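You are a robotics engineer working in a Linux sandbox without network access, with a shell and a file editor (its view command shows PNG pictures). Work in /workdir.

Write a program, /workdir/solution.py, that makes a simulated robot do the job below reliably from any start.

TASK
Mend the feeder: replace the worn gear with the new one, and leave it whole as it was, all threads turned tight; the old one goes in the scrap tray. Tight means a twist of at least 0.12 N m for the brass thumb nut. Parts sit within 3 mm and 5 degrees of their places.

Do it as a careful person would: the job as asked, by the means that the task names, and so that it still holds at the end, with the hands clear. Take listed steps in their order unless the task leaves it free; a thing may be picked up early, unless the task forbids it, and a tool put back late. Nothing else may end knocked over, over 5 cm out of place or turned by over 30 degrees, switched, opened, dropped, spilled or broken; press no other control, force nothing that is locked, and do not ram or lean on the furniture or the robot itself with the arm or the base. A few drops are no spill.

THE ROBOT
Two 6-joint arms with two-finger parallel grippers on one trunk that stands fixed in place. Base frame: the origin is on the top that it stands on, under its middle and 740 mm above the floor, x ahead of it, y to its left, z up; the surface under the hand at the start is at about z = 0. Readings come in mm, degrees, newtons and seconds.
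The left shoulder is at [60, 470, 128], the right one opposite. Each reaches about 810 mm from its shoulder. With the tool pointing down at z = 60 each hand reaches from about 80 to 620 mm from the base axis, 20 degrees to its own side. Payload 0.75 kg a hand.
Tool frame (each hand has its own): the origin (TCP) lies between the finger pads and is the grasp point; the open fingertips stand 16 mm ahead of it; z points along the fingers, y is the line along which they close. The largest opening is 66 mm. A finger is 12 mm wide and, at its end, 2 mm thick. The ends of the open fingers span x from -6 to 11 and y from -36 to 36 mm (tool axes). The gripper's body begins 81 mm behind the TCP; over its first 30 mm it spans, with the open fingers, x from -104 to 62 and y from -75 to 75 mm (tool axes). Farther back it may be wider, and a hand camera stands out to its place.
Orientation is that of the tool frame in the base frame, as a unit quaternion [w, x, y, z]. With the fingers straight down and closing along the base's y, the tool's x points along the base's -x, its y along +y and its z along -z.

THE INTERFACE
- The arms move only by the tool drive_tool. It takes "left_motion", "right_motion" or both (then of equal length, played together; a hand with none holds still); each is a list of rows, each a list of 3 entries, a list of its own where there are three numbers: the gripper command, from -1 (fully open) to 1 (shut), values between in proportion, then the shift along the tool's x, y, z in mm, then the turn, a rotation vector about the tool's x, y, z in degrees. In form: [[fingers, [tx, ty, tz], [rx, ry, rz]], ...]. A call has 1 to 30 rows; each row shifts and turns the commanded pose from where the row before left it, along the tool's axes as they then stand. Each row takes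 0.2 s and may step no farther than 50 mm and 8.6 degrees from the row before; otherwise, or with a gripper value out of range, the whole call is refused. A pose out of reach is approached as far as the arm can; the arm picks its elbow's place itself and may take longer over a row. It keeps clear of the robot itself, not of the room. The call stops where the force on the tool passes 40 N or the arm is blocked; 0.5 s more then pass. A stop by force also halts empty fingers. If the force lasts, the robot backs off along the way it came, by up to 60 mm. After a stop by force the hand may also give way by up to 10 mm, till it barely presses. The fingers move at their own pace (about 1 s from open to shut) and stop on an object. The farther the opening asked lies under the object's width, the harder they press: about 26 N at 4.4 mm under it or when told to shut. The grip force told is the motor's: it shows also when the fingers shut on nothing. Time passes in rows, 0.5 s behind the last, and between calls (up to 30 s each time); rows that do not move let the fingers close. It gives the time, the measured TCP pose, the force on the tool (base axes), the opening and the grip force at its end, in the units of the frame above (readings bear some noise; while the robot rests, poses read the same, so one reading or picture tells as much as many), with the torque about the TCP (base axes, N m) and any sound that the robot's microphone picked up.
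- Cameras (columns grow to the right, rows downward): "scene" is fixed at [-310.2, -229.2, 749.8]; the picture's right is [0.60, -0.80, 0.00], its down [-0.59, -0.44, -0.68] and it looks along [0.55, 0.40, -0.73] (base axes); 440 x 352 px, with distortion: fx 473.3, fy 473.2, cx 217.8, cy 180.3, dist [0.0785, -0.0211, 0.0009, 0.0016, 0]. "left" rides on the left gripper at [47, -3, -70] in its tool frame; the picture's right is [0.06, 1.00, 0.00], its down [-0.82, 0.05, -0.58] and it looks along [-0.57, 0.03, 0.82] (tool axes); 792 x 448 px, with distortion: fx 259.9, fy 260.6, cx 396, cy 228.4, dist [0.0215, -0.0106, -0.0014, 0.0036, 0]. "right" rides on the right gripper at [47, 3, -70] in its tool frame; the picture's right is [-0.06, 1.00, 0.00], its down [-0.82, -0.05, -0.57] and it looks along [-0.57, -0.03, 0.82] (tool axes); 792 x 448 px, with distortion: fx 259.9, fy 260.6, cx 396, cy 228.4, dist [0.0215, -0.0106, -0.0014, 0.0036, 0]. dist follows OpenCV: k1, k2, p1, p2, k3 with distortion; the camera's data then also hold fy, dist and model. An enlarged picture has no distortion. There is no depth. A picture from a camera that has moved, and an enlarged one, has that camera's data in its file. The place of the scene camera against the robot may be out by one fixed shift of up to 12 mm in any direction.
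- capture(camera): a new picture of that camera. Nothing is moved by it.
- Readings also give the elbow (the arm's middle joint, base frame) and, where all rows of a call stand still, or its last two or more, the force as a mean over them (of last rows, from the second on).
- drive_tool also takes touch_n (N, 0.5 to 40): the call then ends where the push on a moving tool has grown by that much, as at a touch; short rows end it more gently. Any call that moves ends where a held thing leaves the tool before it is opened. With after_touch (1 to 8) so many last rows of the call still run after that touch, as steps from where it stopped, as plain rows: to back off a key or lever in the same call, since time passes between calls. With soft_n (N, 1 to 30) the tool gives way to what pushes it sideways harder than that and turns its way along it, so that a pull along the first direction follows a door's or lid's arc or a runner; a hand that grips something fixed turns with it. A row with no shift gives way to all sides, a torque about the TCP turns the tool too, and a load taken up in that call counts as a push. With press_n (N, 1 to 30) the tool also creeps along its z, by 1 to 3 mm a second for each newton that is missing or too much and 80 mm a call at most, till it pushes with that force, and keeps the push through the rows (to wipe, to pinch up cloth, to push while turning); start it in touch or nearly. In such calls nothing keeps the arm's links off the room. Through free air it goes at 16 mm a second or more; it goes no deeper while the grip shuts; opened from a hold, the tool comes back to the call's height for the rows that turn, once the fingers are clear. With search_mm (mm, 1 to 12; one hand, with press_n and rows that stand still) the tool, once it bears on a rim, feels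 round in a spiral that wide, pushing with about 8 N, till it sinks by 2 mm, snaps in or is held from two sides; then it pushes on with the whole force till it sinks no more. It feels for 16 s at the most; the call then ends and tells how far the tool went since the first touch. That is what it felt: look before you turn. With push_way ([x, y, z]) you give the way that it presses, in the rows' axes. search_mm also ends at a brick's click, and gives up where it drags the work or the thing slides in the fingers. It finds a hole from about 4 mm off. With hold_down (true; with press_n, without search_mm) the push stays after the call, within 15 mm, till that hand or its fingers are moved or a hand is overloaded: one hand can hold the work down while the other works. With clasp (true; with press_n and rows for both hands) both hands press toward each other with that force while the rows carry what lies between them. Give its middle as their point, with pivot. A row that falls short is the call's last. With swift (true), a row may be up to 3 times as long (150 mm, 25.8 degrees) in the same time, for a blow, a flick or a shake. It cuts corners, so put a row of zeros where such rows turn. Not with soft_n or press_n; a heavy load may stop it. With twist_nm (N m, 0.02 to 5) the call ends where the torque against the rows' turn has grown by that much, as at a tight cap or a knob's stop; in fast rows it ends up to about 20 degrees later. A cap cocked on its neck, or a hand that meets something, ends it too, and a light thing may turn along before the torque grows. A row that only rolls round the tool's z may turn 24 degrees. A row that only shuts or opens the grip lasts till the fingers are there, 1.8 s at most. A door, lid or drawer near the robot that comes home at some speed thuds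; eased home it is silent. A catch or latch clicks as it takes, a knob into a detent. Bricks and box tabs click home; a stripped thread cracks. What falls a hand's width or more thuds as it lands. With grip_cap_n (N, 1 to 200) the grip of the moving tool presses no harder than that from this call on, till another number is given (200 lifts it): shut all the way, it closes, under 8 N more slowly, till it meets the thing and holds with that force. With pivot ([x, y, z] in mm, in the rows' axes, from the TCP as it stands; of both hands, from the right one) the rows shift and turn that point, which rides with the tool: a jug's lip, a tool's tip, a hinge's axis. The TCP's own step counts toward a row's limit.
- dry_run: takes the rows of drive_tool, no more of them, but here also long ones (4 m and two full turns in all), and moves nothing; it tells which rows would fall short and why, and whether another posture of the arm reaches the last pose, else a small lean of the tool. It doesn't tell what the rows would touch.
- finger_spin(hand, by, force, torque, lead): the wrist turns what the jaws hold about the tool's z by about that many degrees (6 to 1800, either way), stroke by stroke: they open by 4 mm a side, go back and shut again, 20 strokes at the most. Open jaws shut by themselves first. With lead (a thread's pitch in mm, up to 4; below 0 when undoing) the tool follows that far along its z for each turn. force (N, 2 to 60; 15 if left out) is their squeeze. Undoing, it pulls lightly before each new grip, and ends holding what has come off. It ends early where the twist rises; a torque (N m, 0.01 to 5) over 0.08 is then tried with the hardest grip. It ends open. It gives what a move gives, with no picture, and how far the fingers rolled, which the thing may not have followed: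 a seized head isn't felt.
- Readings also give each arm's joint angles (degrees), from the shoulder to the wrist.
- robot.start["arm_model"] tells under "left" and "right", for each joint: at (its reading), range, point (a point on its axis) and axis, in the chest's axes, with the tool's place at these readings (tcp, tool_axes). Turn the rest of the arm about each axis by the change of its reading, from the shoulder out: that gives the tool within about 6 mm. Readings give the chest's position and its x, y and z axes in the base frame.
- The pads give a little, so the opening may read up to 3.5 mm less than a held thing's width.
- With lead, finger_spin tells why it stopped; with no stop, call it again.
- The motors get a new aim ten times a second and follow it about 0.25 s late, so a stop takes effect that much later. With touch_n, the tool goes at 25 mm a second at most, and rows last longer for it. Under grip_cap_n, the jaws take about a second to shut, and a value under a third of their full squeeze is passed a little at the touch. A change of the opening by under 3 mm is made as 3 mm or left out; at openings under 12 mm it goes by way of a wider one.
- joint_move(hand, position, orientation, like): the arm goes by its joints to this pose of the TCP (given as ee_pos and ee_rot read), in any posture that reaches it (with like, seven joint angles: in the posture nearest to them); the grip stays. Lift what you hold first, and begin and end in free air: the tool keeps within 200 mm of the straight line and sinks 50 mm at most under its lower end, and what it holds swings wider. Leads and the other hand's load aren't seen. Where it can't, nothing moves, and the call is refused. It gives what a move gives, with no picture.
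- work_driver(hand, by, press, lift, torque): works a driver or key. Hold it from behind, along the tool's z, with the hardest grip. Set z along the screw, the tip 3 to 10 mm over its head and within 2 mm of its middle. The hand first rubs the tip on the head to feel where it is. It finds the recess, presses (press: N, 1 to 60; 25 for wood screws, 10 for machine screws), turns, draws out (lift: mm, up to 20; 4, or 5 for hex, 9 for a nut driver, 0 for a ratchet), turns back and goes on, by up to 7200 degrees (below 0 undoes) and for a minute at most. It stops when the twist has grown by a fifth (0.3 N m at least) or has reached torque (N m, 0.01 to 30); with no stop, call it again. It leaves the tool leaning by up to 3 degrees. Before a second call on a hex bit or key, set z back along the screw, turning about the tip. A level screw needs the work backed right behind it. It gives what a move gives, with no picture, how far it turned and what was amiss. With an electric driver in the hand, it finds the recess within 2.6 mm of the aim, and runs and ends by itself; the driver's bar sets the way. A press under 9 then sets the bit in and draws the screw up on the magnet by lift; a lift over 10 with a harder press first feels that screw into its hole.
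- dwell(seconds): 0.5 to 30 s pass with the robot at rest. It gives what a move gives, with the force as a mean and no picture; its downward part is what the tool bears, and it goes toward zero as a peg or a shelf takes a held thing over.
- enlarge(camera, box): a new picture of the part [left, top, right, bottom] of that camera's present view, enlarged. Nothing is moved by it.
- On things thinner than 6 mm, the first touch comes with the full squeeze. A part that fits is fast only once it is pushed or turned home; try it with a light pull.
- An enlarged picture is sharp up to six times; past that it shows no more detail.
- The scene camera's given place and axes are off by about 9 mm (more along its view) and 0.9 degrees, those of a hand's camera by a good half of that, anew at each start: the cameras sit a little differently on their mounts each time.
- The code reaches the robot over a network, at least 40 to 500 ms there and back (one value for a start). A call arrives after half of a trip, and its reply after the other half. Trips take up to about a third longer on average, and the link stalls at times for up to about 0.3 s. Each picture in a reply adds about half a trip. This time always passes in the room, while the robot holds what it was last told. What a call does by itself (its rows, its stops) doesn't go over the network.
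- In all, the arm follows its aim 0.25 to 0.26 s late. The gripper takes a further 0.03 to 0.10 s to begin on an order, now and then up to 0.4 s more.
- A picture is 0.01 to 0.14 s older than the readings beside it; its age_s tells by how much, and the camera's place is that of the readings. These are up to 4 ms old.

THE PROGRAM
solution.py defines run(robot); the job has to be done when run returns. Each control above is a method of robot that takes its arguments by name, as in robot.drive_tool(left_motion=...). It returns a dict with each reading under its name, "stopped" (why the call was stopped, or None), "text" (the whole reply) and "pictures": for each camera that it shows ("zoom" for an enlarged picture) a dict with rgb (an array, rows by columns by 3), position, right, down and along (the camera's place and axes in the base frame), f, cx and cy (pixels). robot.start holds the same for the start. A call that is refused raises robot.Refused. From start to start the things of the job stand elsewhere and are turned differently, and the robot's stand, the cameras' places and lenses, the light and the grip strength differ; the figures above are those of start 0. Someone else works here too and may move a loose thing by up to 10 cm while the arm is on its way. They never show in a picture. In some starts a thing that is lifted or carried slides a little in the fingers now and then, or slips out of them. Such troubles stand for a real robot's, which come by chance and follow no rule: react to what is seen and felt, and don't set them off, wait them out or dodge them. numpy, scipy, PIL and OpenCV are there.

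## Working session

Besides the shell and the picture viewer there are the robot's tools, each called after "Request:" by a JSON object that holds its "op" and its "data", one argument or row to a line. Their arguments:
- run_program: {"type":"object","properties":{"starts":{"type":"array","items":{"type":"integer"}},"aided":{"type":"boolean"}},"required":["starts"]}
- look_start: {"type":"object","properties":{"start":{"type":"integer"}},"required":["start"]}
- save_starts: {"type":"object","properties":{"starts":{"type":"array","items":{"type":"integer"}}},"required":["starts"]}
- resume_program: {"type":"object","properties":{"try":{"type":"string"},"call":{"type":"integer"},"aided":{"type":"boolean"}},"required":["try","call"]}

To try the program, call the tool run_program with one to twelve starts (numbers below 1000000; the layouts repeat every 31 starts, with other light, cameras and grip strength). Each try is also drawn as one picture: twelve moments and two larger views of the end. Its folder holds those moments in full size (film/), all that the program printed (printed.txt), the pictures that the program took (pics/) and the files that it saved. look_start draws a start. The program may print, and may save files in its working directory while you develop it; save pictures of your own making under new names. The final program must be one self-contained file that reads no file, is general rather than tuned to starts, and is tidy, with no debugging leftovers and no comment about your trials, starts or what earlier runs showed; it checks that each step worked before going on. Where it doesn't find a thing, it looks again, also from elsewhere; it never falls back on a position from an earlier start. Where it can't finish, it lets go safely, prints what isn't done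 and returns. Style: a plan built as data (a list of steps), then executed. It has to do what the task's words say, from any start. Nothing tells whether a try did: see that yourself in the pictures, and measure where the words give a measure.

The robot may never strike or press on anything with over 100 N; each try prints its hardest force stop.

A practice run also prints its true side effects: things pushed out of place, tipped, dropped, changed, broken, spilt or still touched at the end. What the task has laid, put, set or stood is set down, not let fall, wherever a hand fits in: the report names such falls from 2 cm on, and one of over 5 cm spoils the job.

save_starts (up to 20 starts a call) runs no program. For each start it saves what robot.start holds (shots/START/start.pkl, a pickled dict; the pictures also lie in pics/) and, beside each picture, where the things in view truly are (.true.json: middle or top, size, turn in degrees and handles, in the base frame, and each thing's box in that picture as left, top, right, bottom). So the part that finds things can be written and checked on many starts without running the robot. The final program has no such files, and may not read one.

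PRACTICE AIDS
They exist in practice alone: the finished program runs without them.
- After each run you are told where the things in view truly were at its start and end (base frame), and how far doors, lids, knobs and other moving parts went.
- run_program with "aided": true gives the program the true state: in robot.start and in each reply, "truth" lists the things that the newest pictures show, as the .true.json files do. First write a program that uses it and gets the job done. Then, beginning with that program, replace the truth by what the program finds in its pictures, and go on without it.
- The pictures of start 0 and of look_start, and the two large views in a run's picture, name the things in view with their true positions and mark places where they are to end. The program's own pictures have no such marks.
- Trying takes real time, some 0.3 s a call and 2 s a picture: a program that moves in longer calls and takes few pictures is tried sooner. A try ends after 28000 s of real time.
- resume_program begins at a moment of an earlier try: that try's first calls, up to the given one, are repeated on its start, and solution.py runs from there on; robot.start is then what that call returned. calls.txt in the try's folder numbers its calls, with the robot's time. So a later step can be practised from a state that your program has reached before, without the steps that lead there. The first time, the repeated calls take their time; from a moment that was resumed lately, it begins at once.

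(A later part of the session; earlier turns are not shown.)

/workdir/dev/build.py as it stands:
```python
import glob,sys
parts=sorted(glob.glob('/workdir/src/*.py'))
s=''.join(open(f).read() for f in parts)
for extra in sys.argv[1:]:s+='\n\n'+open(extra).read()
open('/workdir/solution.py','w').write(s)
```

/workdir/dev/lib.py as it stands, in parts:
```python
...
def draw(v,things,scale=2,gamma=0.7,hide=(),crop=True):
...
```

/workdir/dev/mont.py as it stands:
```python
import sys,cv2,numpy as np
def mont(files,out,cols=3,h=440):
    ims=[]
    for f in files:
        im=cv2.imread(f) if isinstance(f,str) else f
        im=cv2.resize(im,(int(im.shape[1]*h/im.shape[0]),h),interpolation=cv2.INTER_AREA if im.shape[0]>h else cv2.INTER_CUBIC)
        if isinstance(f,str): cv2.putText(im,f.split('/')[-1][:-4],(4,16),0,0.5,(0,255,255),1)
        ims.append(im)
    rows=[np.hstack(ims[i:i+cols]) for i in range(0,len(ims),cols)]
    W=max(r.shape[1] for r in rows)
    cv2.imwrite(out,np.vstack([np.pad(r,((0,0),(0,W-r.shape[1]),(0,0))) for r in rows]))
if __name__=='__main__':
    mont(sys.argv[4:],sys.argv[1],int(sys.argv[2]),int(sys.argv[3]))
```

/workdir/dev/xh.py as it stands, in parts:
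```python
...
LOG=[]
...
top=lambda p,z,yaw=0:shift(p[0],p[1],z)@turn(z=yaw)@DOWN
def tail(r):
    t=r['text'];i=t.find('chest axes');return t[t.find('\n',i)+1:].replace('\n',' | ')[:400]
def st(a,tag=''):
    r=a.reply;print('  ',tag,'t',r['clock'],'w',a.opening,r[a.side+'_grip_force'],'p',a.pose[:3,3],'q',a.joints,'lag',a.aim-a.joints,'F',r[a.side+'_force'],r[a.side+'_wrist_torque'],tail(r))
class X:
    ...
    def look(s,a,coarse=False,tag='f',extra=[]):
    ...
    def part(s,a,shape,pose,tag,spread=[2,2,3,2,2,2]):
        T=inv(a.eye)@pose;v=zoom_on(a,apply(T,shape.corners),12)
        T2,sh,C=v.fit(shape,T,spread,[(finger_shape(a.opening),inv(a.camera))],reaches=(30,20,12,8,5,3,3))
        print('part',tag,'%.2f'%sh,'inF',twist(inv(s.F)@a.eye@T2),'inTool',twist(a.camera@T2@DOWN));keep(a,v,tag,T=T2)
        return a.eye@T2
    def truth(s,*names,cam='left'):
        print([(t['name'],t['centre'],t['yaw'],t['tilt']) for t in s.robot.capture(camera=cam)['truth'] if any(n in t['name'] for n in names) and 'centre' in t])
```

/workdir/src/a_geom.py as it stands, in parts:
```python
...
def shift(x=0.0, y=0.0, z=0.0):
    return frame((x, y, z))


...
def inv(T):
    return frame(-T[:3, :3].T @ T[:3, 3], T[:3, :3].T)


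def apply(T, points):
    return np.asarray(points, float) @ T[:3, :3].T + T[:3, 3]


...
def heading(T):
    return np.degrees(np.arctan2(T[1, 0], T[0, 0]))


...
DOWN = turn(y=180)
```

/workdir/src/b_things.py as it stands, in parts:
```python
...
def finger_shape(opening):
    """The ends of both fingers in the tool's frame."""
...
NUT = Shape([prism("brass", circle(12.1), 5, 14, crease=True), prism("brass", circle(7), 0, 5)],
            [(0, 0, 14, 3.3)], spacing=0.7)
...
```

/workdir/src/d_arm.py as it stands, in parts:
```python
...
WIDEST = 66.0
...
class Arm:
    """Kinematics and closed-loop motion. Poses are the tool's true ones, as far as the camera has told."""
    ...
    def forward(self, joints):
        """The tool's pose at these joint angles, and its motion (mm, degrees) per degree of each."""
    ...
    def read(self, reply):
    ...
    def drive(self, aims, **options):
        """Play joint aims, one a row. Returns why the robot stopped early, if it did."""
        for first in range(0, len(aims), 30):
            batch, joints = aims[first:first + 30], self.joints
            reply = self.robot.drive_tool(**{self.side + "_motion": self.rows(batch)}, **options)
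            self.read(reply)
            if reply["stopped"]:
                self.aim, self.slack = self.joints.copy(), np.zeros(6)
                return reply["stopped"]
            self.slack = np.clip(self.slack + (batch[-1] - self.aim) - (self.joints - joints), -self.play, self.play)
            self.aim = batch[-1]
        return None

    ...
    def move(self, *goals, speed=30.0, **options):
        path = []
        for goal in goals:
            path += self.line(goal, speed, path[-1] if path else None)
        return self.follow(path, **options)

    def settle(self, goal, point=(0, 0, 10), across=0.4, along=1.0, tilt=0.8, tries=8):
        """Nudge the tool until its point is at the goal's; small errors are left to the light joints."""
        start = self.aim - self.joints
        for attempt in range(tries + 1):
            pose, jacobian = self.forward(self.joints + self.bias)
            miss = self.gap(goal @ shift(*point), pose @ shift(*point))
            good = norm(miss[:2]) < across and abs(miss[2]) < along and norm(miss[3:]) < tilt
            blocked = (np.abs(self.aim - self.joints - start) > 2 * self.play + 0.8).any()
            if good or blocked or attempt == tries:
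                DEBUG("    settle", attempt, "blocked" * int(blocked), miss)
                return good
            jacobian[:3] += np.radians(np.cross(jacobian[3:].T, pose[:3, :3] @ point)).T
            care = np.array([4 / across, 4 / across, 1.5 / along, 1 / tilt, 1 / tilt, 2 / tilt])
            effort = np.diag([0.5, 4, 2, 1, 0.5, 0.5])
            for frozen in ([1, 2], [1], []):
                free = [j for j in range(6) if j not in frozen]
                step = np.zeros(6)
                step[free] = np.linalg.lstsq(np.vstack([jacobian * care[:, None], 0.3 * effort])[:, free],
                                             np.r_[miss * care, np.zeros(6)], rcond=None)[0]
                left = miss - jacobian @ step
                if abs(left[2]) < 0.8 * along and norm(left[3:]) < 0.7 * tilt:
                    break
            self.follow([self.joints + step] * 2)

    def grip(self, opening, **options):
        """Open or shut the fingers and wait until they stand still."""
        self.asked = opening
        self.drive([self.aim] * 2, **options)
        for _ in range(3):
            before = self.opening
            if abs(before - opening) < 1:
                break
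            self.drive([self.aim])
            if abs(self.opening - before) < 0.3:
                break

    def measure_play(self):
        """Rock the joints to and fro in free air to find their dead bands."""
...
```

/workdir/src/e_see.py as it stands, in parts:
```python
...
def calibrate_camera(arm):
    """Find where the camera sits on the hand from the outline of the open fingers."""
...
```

```bash
cd /workdir; sed -n '/^def run/,$p' runs/009_start2/solution.py | head -50; grep -v look runs/009_start2/printed.txt | head -60 | cut -c1-200
```

```text
def run(robot):
    t0=time.time()
    log=[dict(kind='start',r={k:v for k,v in robot.start.items() if k!='pictures'})]
    a=X(robot,'left',log);b=X(robot,'right',log)
    C=np.array([161,-2,0.])
    a.go(T_(DOWN,a.cmd[:3,3]*[1,1,0]+[0,0,300]));a.go(T_(DOWN,[250,330,300]))
    for x in (b,a):
        s=1 if x is a else -1
        x.go(T_(DOWN,C+[0,0,300]))
        for yaw in (0,50,100,-50,-100,-150):
            x.go(T_(rot('z',s*yaw)@DOWN,C+[20,0,140]),hold=2);x.snap([198,10,594,234],f'v {yaw}')
        for off in ([0,100,140],[0,-20,150],[80,60,200],[0,150,60],[0,200,150]):
            x.go(T_(rot('z',s*-90)@DOWN,C+np.array(off)*[1,s,1]),hold=2);x.snap(None,f'w {off}')
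        x.go(T_(DOWN,C+[0,s*150,150]))
        for g in(0,-1):
            x.g=g;x.play([x.cmd]*4);x.snap([264,150,528,300],f'g {g}')
        if x is b:x.go(T_(DOWN,[250,-330,300]))
    pickle.dump(log,open('log.pkl','wb'))
    print('t',time.time()-t0,a.last['clock'])
    a.go(T_(DOWN,C+[0,0,140]))
    q0=a.k.ik(a.cmd,a.q())
    def show(tag,qc):
        q=qfuse(a.k,a.last,'left');print(tag,q-qc,a.k.fk(q)[:3,3]-a.k.fk(qc)[:3,3],a.last['left_force'])
    for i in range(5):
        a.play([a.cmd]*3);show('rest',q0)
    rng=np.random.default_rng(0)
    B=np.array([.3,.9,-.5,.3,.4,.4])
    for name,amps in (('fast',[2,-2,1.8,-1.8,1.6,-1.6,1.4,-1.4,1.2,-1.2,.8,-.8,0]),('slow',np.repeat([1.6,-1.4,1.25,-1.1,1,-.9,.7,-.5,0],2))):
      for i in range(7):
        T=T_(DOWN,C+[0,0,140]+rng.normal(size=3)*6);q=a.k.ik(T,q0)
        a.play(a.line(T)+[a.k.fk(q+B*m) for m in amps]);show(name,q)
    for i in range(3):
        a.play([a.cmd]*5);show('rest',q)
    print('ramp')
    for i in list(range(1,13))+list(range(11,-3,-1)):
        qq=q+np.array([1,0,0,1,1,1])*.1*i;a.play([a.k.fk(qq)]);show('%2d'%i,q)
    print('t',time.time()-t0,a.last['clock'])
    pickle.dump(log,open('log.pkl','wb'))
t 73.86135935783386 89.6
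rest [-0.42 -1.48  2.84 -0.4  -1.32 -0.04] [ 3.21  8.21 -2.33] [-0.6, 7.7, -1.8]
rest [-0.41 -1.45  2.77 -0.4  -1.3  -0.04] [ 3.21  8.   -2.31] [-2.5, 6.2, -0.8]
rest [-0.44 -1.47  2.77 -0.4  -1.33 -0.06] [ 3.49  7.95 -2.08] [-1.6, 6.6, -0.8]
rest [-0.44 -1.46  2.76 -0.4  -1.34 -0.06] [ 3.49  7.88 -2.09] [-0.8, 5.9, -0.2]
rest [-0.44 -1.48  2.77 -0.4  -1.39 -0.06] [ 3.49  7.77 -2.03] [-0.8, 5.2, -1.7]
fast [-0.23 -0.85  1.91 -0.37 -0.92 -0.2 ] [ 2.15  5.29 -2.83] [0.8, -0.5, 0.0]
fast [-0.23 -0.87  2.24 -0.42 -1.26 -0.18] [ 2.33  5.42 -4.27] [0.3, -1.8, -0.5]
fast [-0.24 -0.85  1.89 -0.47 -1.05 -0.03] [ 2.47  5.11 -2.7 ] [-0.3, 1.7, -0.7]
fast [-0.23 -0.63  2.26 -0.46 -1.03 -0.05] [ 2.32  6.33 -6.37] [-1.0, 4.3, -3.9]
fast [-0.26 -0.85  2.13 -0.52 -1.12 -0.2 ] [ 2.97  5.81 -3.92] [0.2, 2.7, -2.9]
fast [-0.32 -0.98  2.18 -0.64 -1.21 -0.2 ] [ 3.84  5.78 -3.09] [0.0, -0.7, 0.5]
fast [-0.38 -0.97  2.41 -0.53 -1.34 -0.42] [ 3.61  6.56 -4.45] [-1.3, 5.2, -2.9]
slow [-0.26 -0.92  2.25 -0.42 -1.24 -0.33] [ 2.5   5.61 -3.92] [0.1, 0.7, -1.7]
slow [-0.37 -0.71  2.   -0.36 -1.23 -0.32] [ 3.29  5.   -4.43] [1.8, -6.0, -0.1]
slow [-0.23 -1.04  2.41 -0.42 -1.26 -0.39] [ 2.2   6.2  -3.83] [1.7, -4.6, 1.0]
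slow [-0.2  -0.95  2.36 -0.53 -1.09 -0.16] [ 2.22  6.65 -4.26] [0.0, 1.2, -0.2]
slow [-0.12 -1.07  2.38 -0.39 -1.36 -0.01] [ 1.17  5.62 -3.41] [-1.1, 3.5, -2.8]
slow [-0.15 -1.13  2.51 -0.5  -1.45 -0.17] [ 1.83  5.84 -3.58] [0.8, -2.0, -1.6]
slow [-0.2  -1.12  2.63 -0.47 -1.39  0.02] [ 1.95  6.28 -4.15] [0.8, -3.8, 0.5]
rest [-0.2  -1.15  2.66 -0.47 -1.43  0.02] [ 1.96  6.25 -4.09] [0.4, -4.7, 0.6]
rest [-0.2  -1.17  2.66 -0.46 -1.46  0.02] [ 1.97  6.18 -3.95] [1.9, -4.7, -0.4]
rest [-0.2  -1.15  2.63 -0.47 -1.36  0.02] [ 1.95  6.36 -3.88] [-1.8, 5.9, -3.1]
ramp
 1 [-0.2  -1.17  2.62 -0.47 -1.35  0.02] [ 1.95  6.37 -3.7 ] [-0.3, 1.3, -0.8]
 2 [-0.02 -1.16  2.62 -0.45 -1.36  0.21] [ 0.4   5.99 -3.79] [-0.2, 0.4, -2.9]
 3 [-0.04 -1.19  2.63 -0.21 -1.08  0.19] [-0.51  6.8  -3.56] [-0.7, 3.2, -2.7]
 4 [ 0.05 -1.2   2.62 -0.21 -1.08  0.39] [-1.22  6.62 -3.48] [-0.8, 2.3, -2.0]
 5 [ 0.25 -1.19  2.6  -0.16 -1.03  0.59] [-3.03  6.32 -3.44] [-1.1, 4.5, -2.7]
 6 [ 0.37 -1.17  2.56 -0.03 -0.66  0.69] [-4.7   7.08 -3.36] [0.1, 4.1, -3.3]
 7 [ 0.51 -1.15  2.52  0.01 -0.68  0.81] [-5.95  6.57 -3.37] [0.0, -2.4, -0.3]
 8 [ 0.56 -1.16  2.53  0.06 -0.66  0.89] [-6.59  6.54 -3.29] [0.5, 1.7, -0.6]
 9 [ 0.74 -1.19  2.54  0.16 -0.36  1.02] [-8.61  7.21 -3.08] [0.0, 4.7, -3.3]
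10 [ 0.85 -1.18  2.51  0.17 -0.37  1.12] [-9.51  6.88 -3.  ] [0.1, -2.2, 0.2]
11 [ 0.9  -1.18  2.52  0.35 -0.19  1.09] [-10.67   7.33  -3.07] [-1.4, 7.0, -2.8]
12 [ 1.01 -1.2   2.52  0.35 -0.17  1.19] [-11.64   7.2   -2.89] [0.1, 1.2, -1.4]
11 [ 1.01 -1.19  2.51  0.35 -0.17  1.19] [-11.65   7.13  -2.89] [-1.6, 6.8, -3.0]
10 [ 1.02 -1.17  2.45  0.34 -0.04  1.2 ] [-11.73   7.32  -2.78] [-1.9, 6.0, -3.2]
 9 [ 0.9  -1.17  2.41  0.45 -0.25  1.03] [-10.92   6.59  -2.53] [0.2, -3.2, 1.0]
 8 [ 0.83 -1.18  2.41  0.47 -0.34  0.94] [-10.38   6.38  -2.43] [-1.1, 3.0, -1.5]
 7 [ 0.73 -1.16  2.41  0.43 -0.37  0.9 ] [-9.35  6.5  -2.6 ] [-1.6, 8.8, -3.4]
 6 [ 0.68 -1.18  2.41  0.2  -0.52  0.77] [-8.01  6.23 -2.44] [-0.3, -0.2, 0.3]
 5 [ 0.65 -1.17  2.38  0.19 -0.54  0.76] [-7.72  6.14 -2.45] [-1.2, 7.2, -2.1]
 4 [ 0.4  -1.17  2.36  0.18 -0.55  0.59] [-5.64  6.48 -2.37] [-2.2, 7.0, -1.7]
 3 [ 0.33 -1.15  2.25 -0.02 -0.54  0.51] [-4.23  6.36 -1.89] [-2.1, 6.0, -1.6]
 2 [ 0.28 -1.2   2.25 -0.08 -0.56  0.49] [-3.65  6.45 -1.47] [-1.3, 2.9, -0.6]
 1 [ 0.05 -1.17  2.24 -0.12 -0.58  0.28] [-1.53  6.8  -1.66] [-1.5, 5.3, -1.0]
 0 [ 0.05 -1.17  2.23 -0.39 -0.67  0.18] [-0.54  6.64 -1.67] [-1.4, 5.8, -0.9]
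-1 [-0.1  -1.17  2.17 -0.39 -0.67  0.16] [ 0.74  6.73 -1.33] [-2.0, 7.6, -2.8]
-2 [-0.26 -1.18  2.16 -0.38 -0.73 -0.02] [ 2.07  6.79 -1.19] [-2.9, 7.2, -1.7]
t 125.01246500015259 181.7
```

```bash
cd /workdir; cat > dev/x3.py <<'E'
def run(robot):
    a=Arm(robot,'left');b=Arm(robot,'right')
    b.move(shift(220,-300,300)@DOWN)
    a.move(top([160,0],280),top([160,0],150))
    def ramp(j,steps,rows=1):
        out=[];q0=a.joints.copy();aim0=a.aim.copy()
        for d in steps:
            aim=a.aim.copy();aim[j]+=d
            a.drive([a.aim+(aim-a.aim)*(k+1)/rows for k in range(rows)]);out.append((a.joints-q0)[j])
        print('j',j,'step',steps[0],'rows',rows,'lag0 %.2f'%(aim0-q0)[j],' '.join('%.2f'%v for v in out),'others',a.joints-q0)
    for j in (1,2):
        ramp(j,[-.15]*16);ramp(j,[.15]*20);ramp(j,[-.4]*7,4);ramp(j,[.4]*7,4)
    for j in (0,3,4):
        ramp(j,[.05]*14);ramp(j,[-.05]*16)
    ramp(1,[0]*5)
E
python3 dev/build.py dev/xh.py dev/x3.py
```

```text
(no output)
```

Request:
{"op": "run_program", "data": {
  "starts": [2,4]
}}

```text
start 2: the program ran to its end; ended at 192 s after 197 calls; force stops 0; side effects: none; picture: runs/012_start2/film.png
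truly, at the start (base frame, mm): filament feeder middle [161.0, -2.0, 46.0], turned -58.0 degrees; new gear middle [136.0, 284.0, 16.0], turned 71.0 degrees; idler lever middle [162.0, -20.0, 68.0], turned -58.0 degrees; feeder cover middle [161.0, -2.0, 89.0], turned -58.0 degrees; brass thumb nut middle [143.0, 27.0, 93.0], turned -58.0 degrees; brass thumb nut middle [180.0, -32.0, 93.0], turned -58.0 degrees; worn gear middle [161.0, -2.0, 65.0], turned -58.0 degrees; scrap tray top [177.0, -254.0, 4.0], turned -76.0 degrees; feeder leaflet middle [396.0, -93.0, 133.0], turned -84.0 degrees; scrap tray middle [177.0, -254.0, 11.0], turned -76.0 degrees; spares board middle [94.0, 239.0, 8.0], turned -59.0 degrees
truly, at the end (base frame, mm): filament feeder middle [161.0, -2.0, 46.0], turned -58.0 degrees; new gear middle [136.0, 284.0, 16.0], turned 71.0 degrees; idler lever middle [162.0, -20.0, 68.0], turned -58.0 degrees; feeder cover middle [161.0, -2.0, 89.0], turned -58.0 degrees; brass thumb nut middle [143.0, 27.0, 93.0], turned -58.0 degrees; brass thumb nut middle [180.0, -32.0, 93.0], turned -58.0 degrees; worn gear middle [161.0, -2.0, 65.0], turned -58.0 degrees; scrap tray top [177.0, -254.0, 4.0], turned -76.0 degrees; feeder leaflet middle [396.0, -93.0, 133.0], turned -84.0 degrees; spares board middle [94.0, 239.0, 8.0], turned -59.0 degrees; scrap tray middle [177.0, -254.0, 11.0], turned -76.0 degrees
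j 1 step -0.15 rows 1 lag0 0.04 0.02 0.02 0.02 0.04 0.02 0.01 -0.02 -0.19 -0.25 -0.30 -0.66 -0.70 -0.74 -0.87 -1.12 -1.14 others [-0.18 -1.14  0.61  0.04  0.16 -0.3 ]
j 1 step 0.15 rows 1 lag0 -1.21 -0.10 -0.14 -0.17 -0.17 -0.17 -0.22 -0.20 -0.21 -0.21 -0.23 -0.21 0.07 0.40 0.43 0.48 0.63 0.64 1.27 1.33 1.34 others [-0.    1.34  0.22 -0.06 -0.35  0.  ]
j 1 step -0.4 rows 4 lag0 0.45 0.02 0.00 0.00 -0.01 -0.27 -0.57 -1.12 others [ 0.03 -1.12 -0.29  0.09  0.03  0.01]
j 1 step 0.4 rows 4 lag0 -1.23 -0.05 -0.07 0.01 0.03 0.62 0.78 1.42 others [-0.03  1.42  0.12 -0.02  0.27 -0.01]
j 2 step -0.15 rows 1 lag0 0.02 -0.04 -0.08 -0.10 -0.14 -0.42 -0.77 -0.80 -1.12 -1.10 -1.22 -1.55 -1.62 -1.85 -1.90 -1.92 -2.21 others [ 0.03  0.19 -2.21 -0.13  0.05  0.01]
j 2 step 0.15 rows 1 lag0 -0.17 -0.02 -0.01 -0.01 0.14 0.21 0.34 0.55 0.63 0.75 1.03 1.08 1.39 1.38 1.68 1.79 1.79 1.86 2.07 2.32 2.41 others [ 0.07  0.04  2.41 -0.01 -0.28  0.09]
j 2 step -0.4 rows 4 lag0 0.42 -0.02 -0.25 -0.66 -1.01 -1.14 -1.83 -2.23 others [-0.04  0.08 -2.23  0.13  0.25 -0.08]
j 2 step 0.4 rows 4 lag0 -0.15 0.09 0.28 0.78 1.28 1.67 1.91 2.33 others [-0.02 -0.03  2.33 -0.02 -0.35 -0.01]
j 0 step 0.05 rows 1 lag0 -0.15 0.01 0.01 0.02 0.04 0.05 0.16 0.26 0.27 0.28 0.27 0.36 0.36 0.37 0.57 others [0.57 0.04 0.08 0.05 0.58 0.21]
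j 0 step -0.05 rows 1 lag0 -0.03 0.01 0.01 0.01 0.01 0.00 -0.03 -0.11 -0.18 -0.18 -0.25 -0.25 -0.43 -0.43 -0.48 -0.49 -0.49 others [-0.49 -0.04  0.22 -0.03 -0.54 -0.07]
j 3 step 0.05 rows 1 lag0 0.40 -0.01 0.00 -0.00 -0.00 -0.00 0.17 0.22 0.21 0.21 0.22 0.38 0.38 0.38 0.38 others [-0.04  0.01  0.    0.38  0.08  0.18]
j 3 step -0.05 rows 1 lag0 0.72 0.07 0.01 0.01 0.01 -0.00 -0.00 -0.01 -0.01 -0.01 -0.01 -0.24 -0.24 -0.29 -0.29 -0.29 -0.29 others [-0.08  0.02 -0.12 -0.29  0.22 -0.13]
j 4 step 0.05 rows 1 lag0 -0.16 0.00 -0.00 0.01 0.01 0.00 0.04 0.04 0.05 0.05 0.07 0.03 0.38 0.38 0.39 others [-0.16  0.02  0.03 -0.33  0.39 -0.16]
j 4 step -0.05 rows 1 lag0 0.16 0.00 0.00 0.01 0.01 0.14 0.13 -0.07 -0.07 -0.07 -0.08 -0.07 -0.08 -0.04 -0.08 -0.06 -0.07 others [ 0.06  0.04 -0.17 -0.02 -0.07  0.08]
j 1 step 0 rows 1 lag0 -0.21 0.01 0.02 0.04 0.04 0.05 others [ 0.02  0.05 -0.07 -0.01  0.01 -0.05]

start 4: the program ran to its end; ended at 214 s after 197 calls; force stops 0; side effects: none; picture: runs/012_start4/film.png
truly, at the start (base frame, mm): filament feeder middle [181.0, 58.0, 46.0], turned -91.0 degrees; new gear middle [153.0, 305.0, 7.0], turned 96.0 degrees; idler lever middle [171.0, 43.0, 68.0], turned -91.0 degrees; feeder cover middle [181.0, 58.0, 89.0], turned -91.0 degrees; brass thumb nut middle [181.0, 93.0, 93.0], turned -91.0 degrees; brass thumb nut middle [180.0, 23.0, 93.0], turned -91.0 degrees; worn gear middle [181.0, 58.0, 65.0], turned -91.0 degrees; scrap tray top [120.0, -111.0, 4.0], turned -72.0 degrees; feeder leaflet middle [370.0, 30.0, 133.0], turned -88.0 degrees; scrap tray middle [120.0, -111.0, 11.0], turned -72.0 degrees; spares board middle [53.0, 221.0, 8.0], turned -98.0 degrees
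truly, at the end (base frame, mm): filament feeder middle [181.0, 58.0, 46.0], turned -91.0 degrees; new gear middle [153.0, 305.0, 7.0], turned 96.0 degrees; idler lever middle [171.0, 43.0, 68.0], turned -91.0 degrees; feeder cover middle [181.0, 58.0, 89.0], turned -91.0 degrees; brass thumb nut middle [181.0, 93.0, 93.0], turned -91.0 degrees; brass thumb nut middle [180.0, 23.0, 93.0], turned -91.0 degrees; worn gear middle [181.0, 58.0, 65.0], turned -91.0 degrees; scrap tray top [120.0, -111.0, 4.0], turned -72.0 degrees; scrap tray middle [120.0, -111.0, 11.0], turned -72.0 degrees; feeder leaflet middle [370.0, 30.0, 133.0], turned -88.0 degrees; spares board middle [53.0, 221.0, 8.0], turned -98.0 degrees
j 1 step -0.15 rows 1 lag0 -0.40 -0.00 -0.02 -0.02 -0.04 -0.05 -0.05 -0.11 -0.10 -0.16 -0.31 -0.43 -0.47 -0.84 -1.15 -1.27 -1.30 others [-0.09 -1.3   0.61  0.02 -0.19 -0.15]
j 1 step 0.15 rows 1 lag0 -1.51 -0.04 -0.08 -0.10 -0.17 -0.17 -0.17 -0.18 -0.16 -0.15 -0.15 0.04 0.07 0.39 0.41 0.41 0.82 0.82 1.07 1.40 1.42 others [ 0.01  1.42  0.25 -0.1  -0.05  0.01]
j 1 step -0.4 rows 4 lag0 0.07 0.07 0.09 0.03 0.01 -0.12 -0.44 -0.64 others [-0.01 -0.64 -0.47  0.13  0.28 -0.01]
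j 1 step 0.4 rows 4 lag0 -2.09 -0.04 -0.05 -0.12 -0.13 -0.03 0.22 0.81 others [ 0.03  0.81  0.2  -0.24 -0.12  0.03]
j 2 step -0.15 rows 1 lag0 0.31 -0.09 -0.34 -0.39 -0.40 -0.53 -0.67 -0.81 -0.87 -0.93 -1.17 -1.62 -1.68 -1.70 -2.15 -2.31 -2.35 others [-0.03  0.27 -2.35  0.13  0.12  0.19]
j 2 step 0.15 rows 1 lag0 0.27 -0.05 -0.04 0.01 0.18 0.45 0.80 0.76 1.21 1.24 1.25 1.30 1.40 1.49 1.75 2.40 2.42 2.45 2.43 2.83 2.82 others [ 0.    0.09  2.82  0.19 -0.39 -0.  ]
j 2 step -0.4 rows 4 lag0 0.45 0.00 -0.46 -0.74 -1.51 -1.78 -1.97 -2.62 others [-0.08  0.01 -2.62 -0.2   0.2  -0.19]
j 2 step 0.4 rows 4 lag0 0.26 0.25 0.60 1.07 1.41 1.92 2.05 2.74 others [ 0.02  0.06  2.74  0.09 -0.28  0.01]
j 0 step 0.05 rows 1 lag0 -0.05 -0.00 -0.00 0.01 0.01 0.01 0.02 0.16 0.16 0.14 0.34 0.34 0.34 0.47 0.47 others [ 0.47 -0.02  0.06  0.03  0.03  0.05]
j 0 step -0.05 rows 1 lag0 0.18 0.00 0.01 0.01 0.01 0.01 -0.01 -0.05 -0.05 -0.11 -0.11 -0.18 -0.23 -0.30 -0.31 -0.36 -0.36 others [-0.36  0.04  0.02  0.    0.03 -0.01]
j 3 step 0.05 rows 1 lag0 0.37 0.01 0.01 0.01 0.01 0.01 0.01 0.00 0.00 0.36 0.41 0.41 0.43 0.43 0.39 others [-0.1  -0.01 -0.02  0.39  0.03  0.26]
j 3 step -0.05 rows 1 lag0 0.68 -0.00 -0.00 -0.00 -0.00 -0.00 -0.00 -0.00 -0.00 -0.00 -0.01 -0.01 -0.50 -0.50 -0.50 -0.50 -0.50 others [-0.02 -0.03  0.01 -0.5   0.13 -0.09]
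j 4 step 0.05 rows 1 lag0 -0.27 -0.01 0.00 0.00 -0.00 0.00 0.00 0.00 0.00 0.04 0.04 0.01 0.00 0.00 0.67 others [-0.17 -0.03  0.15  0.13  0.67 -0.3 ]
j 4 step -0.05 rows 1 lag0 -0.25 -0.11 -0.11 -0.11 -0.11 -0.11 -0.11 -0.12 -0.09 -0.13 -0.14 -0.17 -0.15 -0.18 -0.19 -0.16 -0.18 others [ 0.06  0.06 -0.32 -0.17 -0.18 -0.02]
j 1 step 0 rows 1 lag0 -0.53 0.02 -0.00 0.01 0.01 0.03 others [ 0.01  0.03 -0.08 -0.05 -0.09  0.06]
```

```bash
cd /workdir; python3 - <<'E'
s=open('src/d_arm.py').read()
s=s.replace('''    def grip(self, opening, **options):''','''    def roll(self, degrees, step=24.0, **options):
        """Turn the wrist alone, about the tool's z (clockwise from above where it points down)."""
        count = int(np.ceil(abs(degrees) / step))
        pose, jacobian = self.forward(self.joints)
        rows = [[1 - 2 * self.asked / WIDEST, [0, 0, 0], [0, 0, degrees / count]]] * count
        reply = self.robot.drive_tool(**{self.side + "_motion": rows}, **options)
        self.read(reply)
        self.aim[5] += degrees * np.sign(jacobian[3:, 5] @ pose[:3, 2])
        if reply["stopped"]:
            self.aim, self.slack = self.joints.copy(), np.zeros(6)
        return reply["stopped"]

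    def grip(self, opening, **options):''')
s=s.replace("self.drive([self.aim] * 2, **options)\n        for _ in range(3):","self.drive([self.aim], **options)\n        for _ in range(3):")
s=s.replace("across=0.4, along=1.0, tilt=0.8, tries=8","across=0.7, along=2.0, tilt=1.0, tries=10")
s=s.replace("self.aim = batch[-1]\n","self.aim = batch[-1].copy()\n")
open('src/d_arm.py','w').write(s)
s=open('dev/xh.py').read()
s=s.replace("t=r['text'];i=t.find('chest axes');return t[t.find('\\n',i)+1:].replace('\\n',' | ')[:400]","return ' | '.join(l for l in r['text'].split('\\n') if not l.startswith(('left_','right_','chest','clock')))[:400]")
open('dev/xh.py','w').write(s)
E
cat > dev/x2.py <<'E'
def run(robot):
  try:
    x=X(robot);a=x.L;b=x.R
    b.move(shift(220,-300,300)@DOWN)
    a.move(top(x.F[:3,3],280),top(x.F[:3,3],170))
    calibrate_camera(a);a.measure_play()
    x.look(a,True)
    a.grip(34)
    n=lambda:apply(x.F,[35,0,0]);y0=heading(x.F)-45
    a.move(top(n(),135,y0));x.look(a)
    a.move(top(n(),123,y0),speed=8);a.settle(top(n(),123,y0),along=3);x.look(a)
    a.move(top(n(),109,y0),speed=5);a.settle(top(n(),108,y0));x.look(a)
    N=x.part(a,NUT,x.F@shift(35,0,86),'nut')
    del x.parts['n1']
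    st(a)
    a.grip(0);st(a,'grip')
    for i in range(6):
        a.roll(-2);st(a,'r')
    a.roll(-78);st(a,'roll')
    for i in range(16):
        a.grip(32);a.roll(90);a.grip(0);a.roll(-90);st(a,'stroke%d'%i)
        if i%2:
            x.look(a);N=x.part(a,NUT,N,'nut');x.truth('nut')
            z=(inv(x.F)@N)[2,3]
            if z>91.5:break
            if a.pose[2,3]-z<20:a.grip(32);a.settle(top(n(),z+22,y0+90))
  finally:
    pickle.dump(LOG,open('log.pkl','wb'))
E
python3 dev/build.py dev/xh.py dev/x2.py
```

```text
(no output)
```

Request:
{"op": "run_program", "data": {
  "starts": [2],
  "aided": true
}}

```text
start 2: the program ran to its end; ended at 146 s after 128 calls; force stops 0; side effects: none; picture: runs/013_start2/film.png
truly, at the start (base frame, mm): filament feeder middle [161.0, -2.0, 46.0], turned -58.0 degrees; new gear middle [136.0, 284.0, 16.0], turned 71.0 degrees; idler lever middle [162.0, -20.0, 68.0], turned -58.0 degrees; feeder cover middle [161.0, -2.0, 89.0], turned -58.0 degrees; brass thumb nut middle [143.0, 27.0, 93.0], turned -58.0 degrees; brass thumb nut middle [180.0, -32.0, 93.0], turned -58.0 degrees; worn gear middle [161.0, -2.0, 65.0], turned -58.0 degrees; scrap tray top [177.0, -254.0, 4.0], turned -76.0 degrees; feeder leaflet middle [396.0, -93.0, 133.0], turned -84.0 degrees; scrap tray middle [177.0, -254.0, 11.0], turned -76.0 degrees; spares board middle [94.0, 239.0, 8.0], turned -59.0 degrees
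truly, at the end (base frame, mm): filament feeder middle [163.0, -2.0, 46.0], turned -58.0 degrees; new gear middle [136.0, 284.0, 16.0], turned 71.0 degrees; idler lever middle [163.0, -20.0, 68.0], turned -58.0 degrees; feeder cover middle [163.0, -2.0, 89.0], turned -58.0 degrees; brass thumb nut middle [144.0, 27.0, 93.0], turned -58.0 degrees; brass thumb nut middle [181.0, -32.0, 94.0], turned 129.0 degrees; worn gear middle [163.0, -3.0, 65.0], turned -58.0 degrees; scrap tray top [177.0, -254.0, 4.0], turned -76.0 degrees; feeder leaflet middle [396.0, -93.0, 133.0], turned -84.0 degrees; scrap tray middle [177.0, -254.0, 11.0], turned -76.0 degrees; spares board middle [94.0, 239.0, 8.0], turned -59.0 degrees
93.0], -58.0, 0), ('brass thumb nut', [181.0, -32.0, 94.0], 119.0, 0)]
   stroke10 t 112.3 w 0.0 25.4 p [180.84 -39.13 118.25] q [77.1  34.82 60.18 -1.59 85.59 36.44] lag [-0.06 -0.02 -0.14  0.07  0.13  0.18] F [-0.1, 0.6, -1.2] [-0.12, 0.01, -0.05] left joints allow a turn about the tool's z of: [210.0, -130.0]
   stroke11 t 118.2 w 0.0 25.4 p [180.85 -39.38 118.68] q [77.08 34.81 60.11 -1.54 85.6  36.58] lag [-0.04 -0.01 -0.07  0.01  0.12  0.03] F [1.0, -6.2, 2.0] [0.02, -0.01, -0.01] left joints allow a turn about the tool's z of: [210.0, -130.0]
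look f 0.83 [-0.22 -0.07 -0.02  0.04  0.1  -0.03] bias [ 0.   -0.12 -0.46  0.4  -1.32  0.01] F [165.67  -9.14] -58.2
part nut 0.08 inF [32.22 -4.48 84.86 -0.23  0.35 -0.32] inTool [ 3.18 -0.75 33.8   0.55  2.2  17.97]
[('brass thumb nut', [144.0, 27.0, 93.0], -58.0, 0), ('brass thumb nut', [181.0, -32.0, 94.0], 119.0, 0)]
   stroke12 t 125.1 w 0.0 25.5 p [180.48 -39.48 118.63] q [77.08 34.82 60.12 -1.42 85.69 36.4 ] lag [-0.04 -0.02 -0.07 -0.1   0.04  0.21] F [-2.0, 9.2, -3.0] [-0.25, -0.13, -0.02] left joints allow a turn about the tool's z of: [210.0, -130.0]
   stroke13 t 131.1 w 0.0 25.6 p [180.78 -39.57 118.73] q [77.1  34.82 60.1  -1.56 85.66 36.31] lag [-0.06 -0.02 -0.06  0.04  0.06  0.3 ] F [-0.7, 3.5, -0.5] [-0.09, -0.07, 0.01] left joints allow a turn about the tool's z of: [210.0, -130.0]
look f 0.82 [ 0.65  0.35  0.06  0.07 -0.18 -0.28] bias [ 0.   -0.12 -0.43  0.51 -1.23  0.01] F [165.52  -9.  ] -58.5
part nut 0.10 inF [32.43 -4.51 84.47 -0.15  0.34 -0.02] inTool [ 2.38 -0.97 34.06  0.47  1.97 17.66]
[('brass thumb nut', [144.0, 27.0, 93.0], -58.0, 0), ('brass thumb nut', [181.0, -32.0, 94.0], 119.0, 0)]
   stroke14 t 138.8 w 0.0 25.7 p [179.99 -39.64 118.69] q [77.07 34.81 60.08 -1.38 85.59 36.42] lag [-0.03 -0.02 -0.04 -0.14  0.14  0.19] F [-1.2, 4.2, -1.2] [-0.13, -0.12, -0.02] left joints allow a turn about the tool's z of: [210.0, -130.0]
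   stroke15 t 144.3 w 0.0 26.1 p [181.5  -37.66 118.24] q [76.96 34.79 60.21 -1.62 85.9  36.68] lag [ 0.08  0.01 -0.17  0.1  -0.18 -0.07] F [-0.6, 5.7, -1.0] [0.06, 0.02, 0.02] left joints allow a turn about the tool's z of: [210.0, -130.0]
look f 0.81 [-0.38  0.41  0.14 -0.02  0.02  0.28] bias [ 0.   -0.11 -0.43  0.49 -1.25  0.01] F [165.83  -8.49] -58.2
part nut 0.06 inF [33.27 -5.65 84.3  -0.26  0.2  -0.3 ] inTool [ 1.83 -3.75 33.75  0.83  1.61 18.16]
[('brass thumb nut', [144.0, 27.0, 93.0], -58.0, 0), ('brass thumb nut', [181.0, -32.0, 94.0], 129.0, 0)]
```

```bash
cd /workdir; cut -c1-230 runs/013_start2/printed.txt | grep -v '^look' | head -50
```

```text
calib 0.9436003381667701 [-4.89  5.27 -0.09 -0.65 -0.22  0.26]
play [0.08 0.79 0.65 0.29 0.4  0.03] [[-0.1, 0.31, -0.02, 0.17], [0.75, 0.95, 0.93, 0.88], [1.1, 0.33, 1.32, 0.15], [0.81, -0.22, 0.7, -0.01], [0.55, 0.48, 0.68, 0.28], [-0.15, 0.15, -0.0, 0.14]]
    settle 7  [ 0.07  0.67  0.47 -0.54 -0.13  0.12]
    settle 1  [ 0.16 -0.26 -1.24 -0.24 -0.06  0.03]
part nut 0.53 inF [35.15  0.02 85.06  0.03  0.32 -0.17] inTool [ -0.22   0.48  24.36   0.02   0.1  -44.95]
    t 29.7 w 34.0 0.1 p [176.55 -37.08 109.42] q [ 77.02  35.62  60.45  -1.42  85.54 -26.7 ] lag [-0.09 -1.16 -0.46  0.27 -0.   -0.14] F [1.4, -5.3, -4.4] [-0.09, 0.08, -0.03] left joints allow a turn about the tool's z of: [140.0
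   grip t 32.6 w 23.3 32.5 p [176.95 -37.56 110.94] q [ 77.02  35.41  60.52  -1.49  85.31 -26.7 ] lag [-0.08 -0.96 -0.53  0.34  0.22 -0.14] F [3.6, -14.1, -0.4] [0.3, 0.17, -0.01] left joints allow a turn about the tool's z of: [1
   r t 33.5 w 23.3 33.2 p [177.05 -36.77 111.83] q [ 77.02  35.4   60.36  -1.56  85.71 -25.39] lag [-0.08 -0.95 -0.37  0.41 -0.18  0.55] F [-2.4, 11.6, -4.9] [-0.33, -0.17, -0.09] left joints allow a turn about the tool's z of: [1
   r t 34.3 w 23.3 33.1 p [177.45 -37.06 111.63] q [ 76.99  35.39  60.42  -1.58  85.53 -23.3 ] lag [-0.05 -0.93 -0.44  0.43  0.01  0.46] F [3.7, -10.1, -0.8] [0.34, 0.29, -0.07] left joints allow a turn about the tool's z of: [150
   r t 35.4 w 23.3 32.5 p [177.55 -37.17 111.54] q [ 76.97  35.4   60.42  -1.55  85.49 -21.2 ] lag [-0.03 -0.94 -0.44  0.4   0.04  0.36] F [-0.2, -1.7, -0.9] [0.02, -0.14, -0.1] left joints allow a turn about the tool's z of: [150
   r t 36.2 w 23.3 33.3 p [177.85 -37.57 111.25] q [ 76.93  35.39  60.5   -1.51  85.28 -19.43] lag [ 0.01 -0.93 -0.51  0.36  0.25  0.59] F [1.1, -6.2, 0.0] [0.09, -0.06, -0.11] left joints allow a turn about the tool's z of: [150.
   r t 37.1 w 23.3 32.7 p [177.64 -37.16 111.73] q [ 76.97  35.39  60.4   -1.57  85.52 -16.9 ] lag [-0.03 -0.94 -0.41  0.43  0.02  0.06] F [0.7, -0.6, -1.0] [-0.12, 0.33, -0.06] left joints allow a turn about the tool's z of: [150
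   r t 38.0 w 23.3 32.9 p [177.75 -37.16 111.73] q [ 76.93  35.39  60.4   -1.51  85.52 -15.35] lag [ 0.   -0.94 -0.41  0.37  0.01  0.51] F [1.3, -2.0, 0.0] [0.06, -0.18, -0.07] left joints allow a turn about the tool's z of: [160.
   roll t 39.4 w 23.3 32.9 p [179.06 -36.37 111.72] q [76.79 35.43 60.34 -1.51 85.74 62.67] lag [ 0.15 -0.97 -0.35  0.36 -0.21  0.49] F [-2.8, 12.5, -5.6] [-0.39, -0.06, 0.0] left joints allow a turn about the tool's z of: [230.0,
   stroke0 t 46.2 w 23.3 33.0 p [179.97 -36.57 113.22] q [76.71 35.38 60.14 -1.54 85.86 62.57] lag [ 0.23 -0.92 -0.15  0.39 -0.32  0.59] F [-0.2, 3.0, 0.2] [-0.32, 0.08, -0.03] left joints allow a turn about the tool's z of: [230.
   stroke1 t 52.2 w 23.3 33.4 p [180.38 -36.5  114.14] q [76.68 35.25 60.17 -1.59 85.82 62.62] lag [ 0.25 -0.8  -0.18  0.45 -0.29  0.54] F [3.0, -10.7, 2.9] [0.01, 0.22, 0.0] left joints allow a turn about the tool's z of: [230.0,
part nut 0.08 inF [35.54 -5.65 85.19 -0.01  0.13  0.11] inTool [ 4.72 -4.62 28.6   1.02  0.5  44.6 ]
[('brass thumb nut', [144.0, 28.0, 93.0], -58.0, 0), ('brass thumb nut', [181.0, -32.0, 94.0], -149.0, 0)]
   stroke2 t 60.2 w 23.3 32.8 p [182.38 -33.93 115.  ] q [76.73 35.17 60.11 -1.61 85.94 62.69] lag [ 0.2  -0.72 -0.12  0.47 -0.4   0.47] F [0.8, -1.7, 0.5] [-0.26, 0.09, 0.0] left joints allow a turn about the tool's z of: [230.0,
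   stroke3 t 66.5 w 23.3 32.9 p [183.17 -34.23 116.01] q [76.65 35.11 60.02 -1.59 85.91 62.6 ] lag [ 0.29 -0.66 -0.03  0.44 -0.37  0.56] F [-0.7, 5.2, 0.5] [-0.18, -0.1, -0.04] left joints allow a turn about the tool's z of: [230.
part nut 0.08 inF [35.78 -5.27 84.89 -0.12 -0.22  0.02] inTool [ 4.74 -4.48 30.68  1.2   0.33 44.59]
[('brass thumb nut', [144.0, 28.0, 93.0], -58.0, 0), ('brass thumb nut', [181.0, -32.0, 94.0], 30.0, 0)]
   stroke4 t 73.9 w 22.9 33.0 p [183.86 -33.86 115.9 ] q [76.64 35.   60.17 -1.73 85.73 62.76] lag [ 0.3  -0.55 -0.18  0.59 -0.19  0.4 ] F [0.7, 4.2, 0.0] [-0.24, -0.15, -0.04] left joints allow a turn about the tool's z of: [230.
   stroke5 t 79.6 w 0.0 25.8 p [179.65 -35.43 118.42] q [77.04 34.8  60.04 -1.52 85.72 36.61] lag [0. 0. 0. 0. 0. 0.] F [-1.4, 1.6, -0.6] [-0.09, 0.08, 0.02] left joints allow a turn about the tool's z of: [210.0, -130.0] | stoppe
part nut 0.08 inF [32.48 -4.46 85.17 -0.1   0.04 -0.24] inTool [ 3.21 -0.93 33.53  0.52  1.54 18.15]
[('brass thumb nut', [144.0, 27.0, 93.0], -58.0, 0), ('brass thumb nut', [181.0, -32.0, 94.0], 119.0, 0)]
   stroke6 t 86.1 w 0.0 25.5 p [180.67 -38.44 118.57] q [77.04 34.77 60.12 -1.53 85.69 36.28] lag [ 0.    0.02 -0.08  0.01  0.03  0.33] F [0.0, -1.7, 0.4] [0.11, -0.07, -0.03] left joints allow a turn about the tool's z of: [210.0
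   stroke7 t 91.6 w 0.0 25.3 p [180.47 -38.25 117.87] q [77.07 34.79 60.22 -1.57 85.64 36.48] lag [-0.03  0.   -0.18  0.05  0.08  0.14] F [-2.4, 12.6, -3.9] [-0.27, -0.01, 0.0] left joints allow a turn about the tool's z of: [210.
part nut 0.08 inF [32.15 -4.41 85.07 -0.21  0.13 -0.21] inTool [ 2.68 -1.44 33.19  0.73  1.73 17.95]
[('brass thumb nut', [144.0, 27.0, 93.0], -58.0, 0), ('brass thumb nut', [181.0, -32.0, 94.0], 119.0, 0)]
   stroke8 t 98.5 w 0.0 25.9 p [180.72 -39.76 119.95] q [77.08 34.82 59.87 -1.49 85.69 36.3 ] lag [-0.04 -0.02  0.17 -0.04  0.03  0.31] F [-0.2, 0.1, 0.2] [-0.19, -0.02, 0.0] left joints allow a turn about the tool's z of: [210.0,
   stroke9 t 104.6 w 0.0 26.0 p [181.03 -39.41 118.16] q [77.05 34.8  60.24 -1.5  85.36 36.52] lag [-0.01 -0.01 -0.2  -0.02  0.36  0.1 ] F [0.6, 1.5, -0.3] [-0.15, 0.02, 0.02] left joints allow a turn about the tool's z of: [210.0
part nut 0.08 inF [32.17 -4.47 84.75 -0.29  0.06 -0.39] inTool [ 3.53 -0.54 33.24  0.63  1.93 17.97]
[('brass thumb nut', [144.0, 27.0, 93.0], -58.0, 0), ('brass thumb nut', [181.0, -32.0, 94.0], 119.0, 0)]
   stroke10 t 112.3 w 0.0 25.4 p [180.84 -39.13 118.25] q [77.1  34.82 60.18 -1.59 85.59 36.44] lag [-0.06 -0.02 -0.14  0.07  0.13  0.18] F [-0.1, 0.6, -1.2] [-0.12, 0.01, -0.05] left joints allow a turn about the tool's z of: [21
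   stroke11 t 118.2 w 0.0 25.4 p [180.85 -39.38 118.68] q [77.08 34.81 60.11 -1.54 85.6  36.58] lag [-0.04 -0.01 -0.07  0.01  0.12  0.03] F [1.0, -6.2, 2.0] [0.02, -0.01, -0.01] left joints allow a turn about the tool's z of: [210
part nut 0.08 inF [32.22 -4.48 84.86 -0.23  0.35 -0.32] inTool [ 3.18 -0.75 33.8   0.55  2.2  17.97]
[('brass thumb nut', [144.0, 27.0, 93.0], -58.0, 0), ('brass thumb nut', [181.0, -32.0, 94.0], 119.0, 0)]
   stroke12 t 125.1 w 0.0 25.5 p [180.48 -39.48 118.63] q [77.08 34.82 60.12 -1.42 85.69 36.4 ] lag [-0.04 -0.02 -0.07 -0.1   0.04  0.21] F [-2.0, 9.2, -3.0] [-0.25, -0.13, -0.02] left joints allow a turn about the tool's z of: [2
   stroke13 t 131.1 w 0.0 25.6 p [180.78 -39.57 118.73] q [77.1  34.82 60.1  -1.56 85.66 36.31] lag [-0.06 -0.02 -0.06  0.04  0.06  0.3 ] F [-0.7, 3.5, -0.5] [-0.09, -0.07, 0.01] left joints allow a turn about the tool's z of: [21
part nut 0.10 inF [32.43 -4.51 84.47 -0.15  0.34 -0.02] inTool [ 2.38 -0.97 34.06  0.47  1.97 17.66]
[('brass thumb nut', [144.0, 27.0, 93.0], -58.0, 0), ('brass thumb nut', [181.0, -32.0, 94.0], 119.0, 0)]
   stroke14 t 138.8 w 0.0 25.7 p [179.99 -39.64 118.69] q [77.07 34.81 60.08 -1.38 85.59 36.42] lag [-0.03 -0.02 -0.04 -0.14  0.14  0.19] F [-1.2, 4.2, -1.2] [-0.13, -0.12, -0.02] left joints allow a turn about the tool's z of: [2
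   stroke15 t 144.3 w 0.0 26.1 p [181.5  -37.66 118.24] q [76.96 34.79 60.21 -1.62 85.9  36.68] lag [ 0.08  0.01 -0.17  0.1  -0.18 -0.07] F [-0.6, 5.7, -1.0] [0.06, 0.02, 0.02] left joints allow a turn about the tool's z of: [210.
part nut 0.06 inF [33.27 -5.65 84.3  -0.26  0.2  -0.3 ] inTool [ 1.83 -3.75 33.75  0.83  1.61 18.16]
[('brass thumb nut', [144.0, 27.0, 93.0], -58.0, 0), ('brass thumb nut', [181.0, -32.0, 94.0], 129.0, 0)]
```

```bash
cd /workdir; cat > dev/an11.py <<'E'
from lib import *
L=pickle.load(open(sys.argv[1]+'/log.pkl','rb'))
class V(View):
    def __init__(s,e):
        s.rgb=cv2.imdecode(e['rgb'],1);s.f=e['f'];s.centre=e['c'];s.size=np.array(s.rgb.shape[1::-1]);s.smooth=cv2.GaussianBlur(s.rgb.astype(np.float32),(0,0),0.9)
ims=[]
for i,e in enumerate([e for e in L if e['tag']=='nut'][:4]):
    v=V(e);im=draw(v,[(NUT,e['T']),(finger_shape(e['w']),inv(e['cam']))],scale=1,crop=False);cv2.imwrite(f'tmp/d{i}.png',im)
E
cd dev; cd ..; PYTHONPATH=dev python3 dev/an11.py runs/013_start2; python3 dev/mont.py tmp/m.png 2 448 tmp/d{0,1,2,3}.png
```

```text
Traceback (most recent call last):
  File "/workdir/dev/an11.py", line 1, in <module>
    from lib import *
  File "/workdir/dev/lib.py", line 3, in <module>
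    for f in sorted(glob.glob('/workdir/src/[a-z]_*.py')): exec(compile(open(f).read(),f,'exec'))
                                                           ~~~~^^^^^^^^^^^^^^^^^^^^^^^^^^^^^^^^^^
  File "/workdir/src/a_geom.py", line 1, in <module>
    import cv2
ModuleNotFoundError: No module named 'cv2'
[ WARN:0@0.008] global loadsave.cpp:275 findDecoder imread_('tmp/d0.png'): can't open/read file: check file path/integrity
Traceback (most recent call last):
  File "/workdir/dev/mont.py", line 13, in <module>
    mont(sys.argv[4:],sys.argv[1],int(sys.argv[2]),int(sys.argv[3]))
    ~~~~^^^^^^^^^^^^^^^^^^^^^^^^^^^^^^^^^^^^^^^^^^^^^^^^^^^^^^^^^^^^
  File "/workdir/dev/mont.py", line 6, in mont
    im=cv2.resize(im,(int(im.shape[1]*h/im.shape[0]),h),interpolation=cv2.INTER_AREA if im.shape[0]>h else cv2.INTER_CUBIC)
                          ^^^^^^^^
AttributeError: 'NoneType' object has no attribute 'shape'
```

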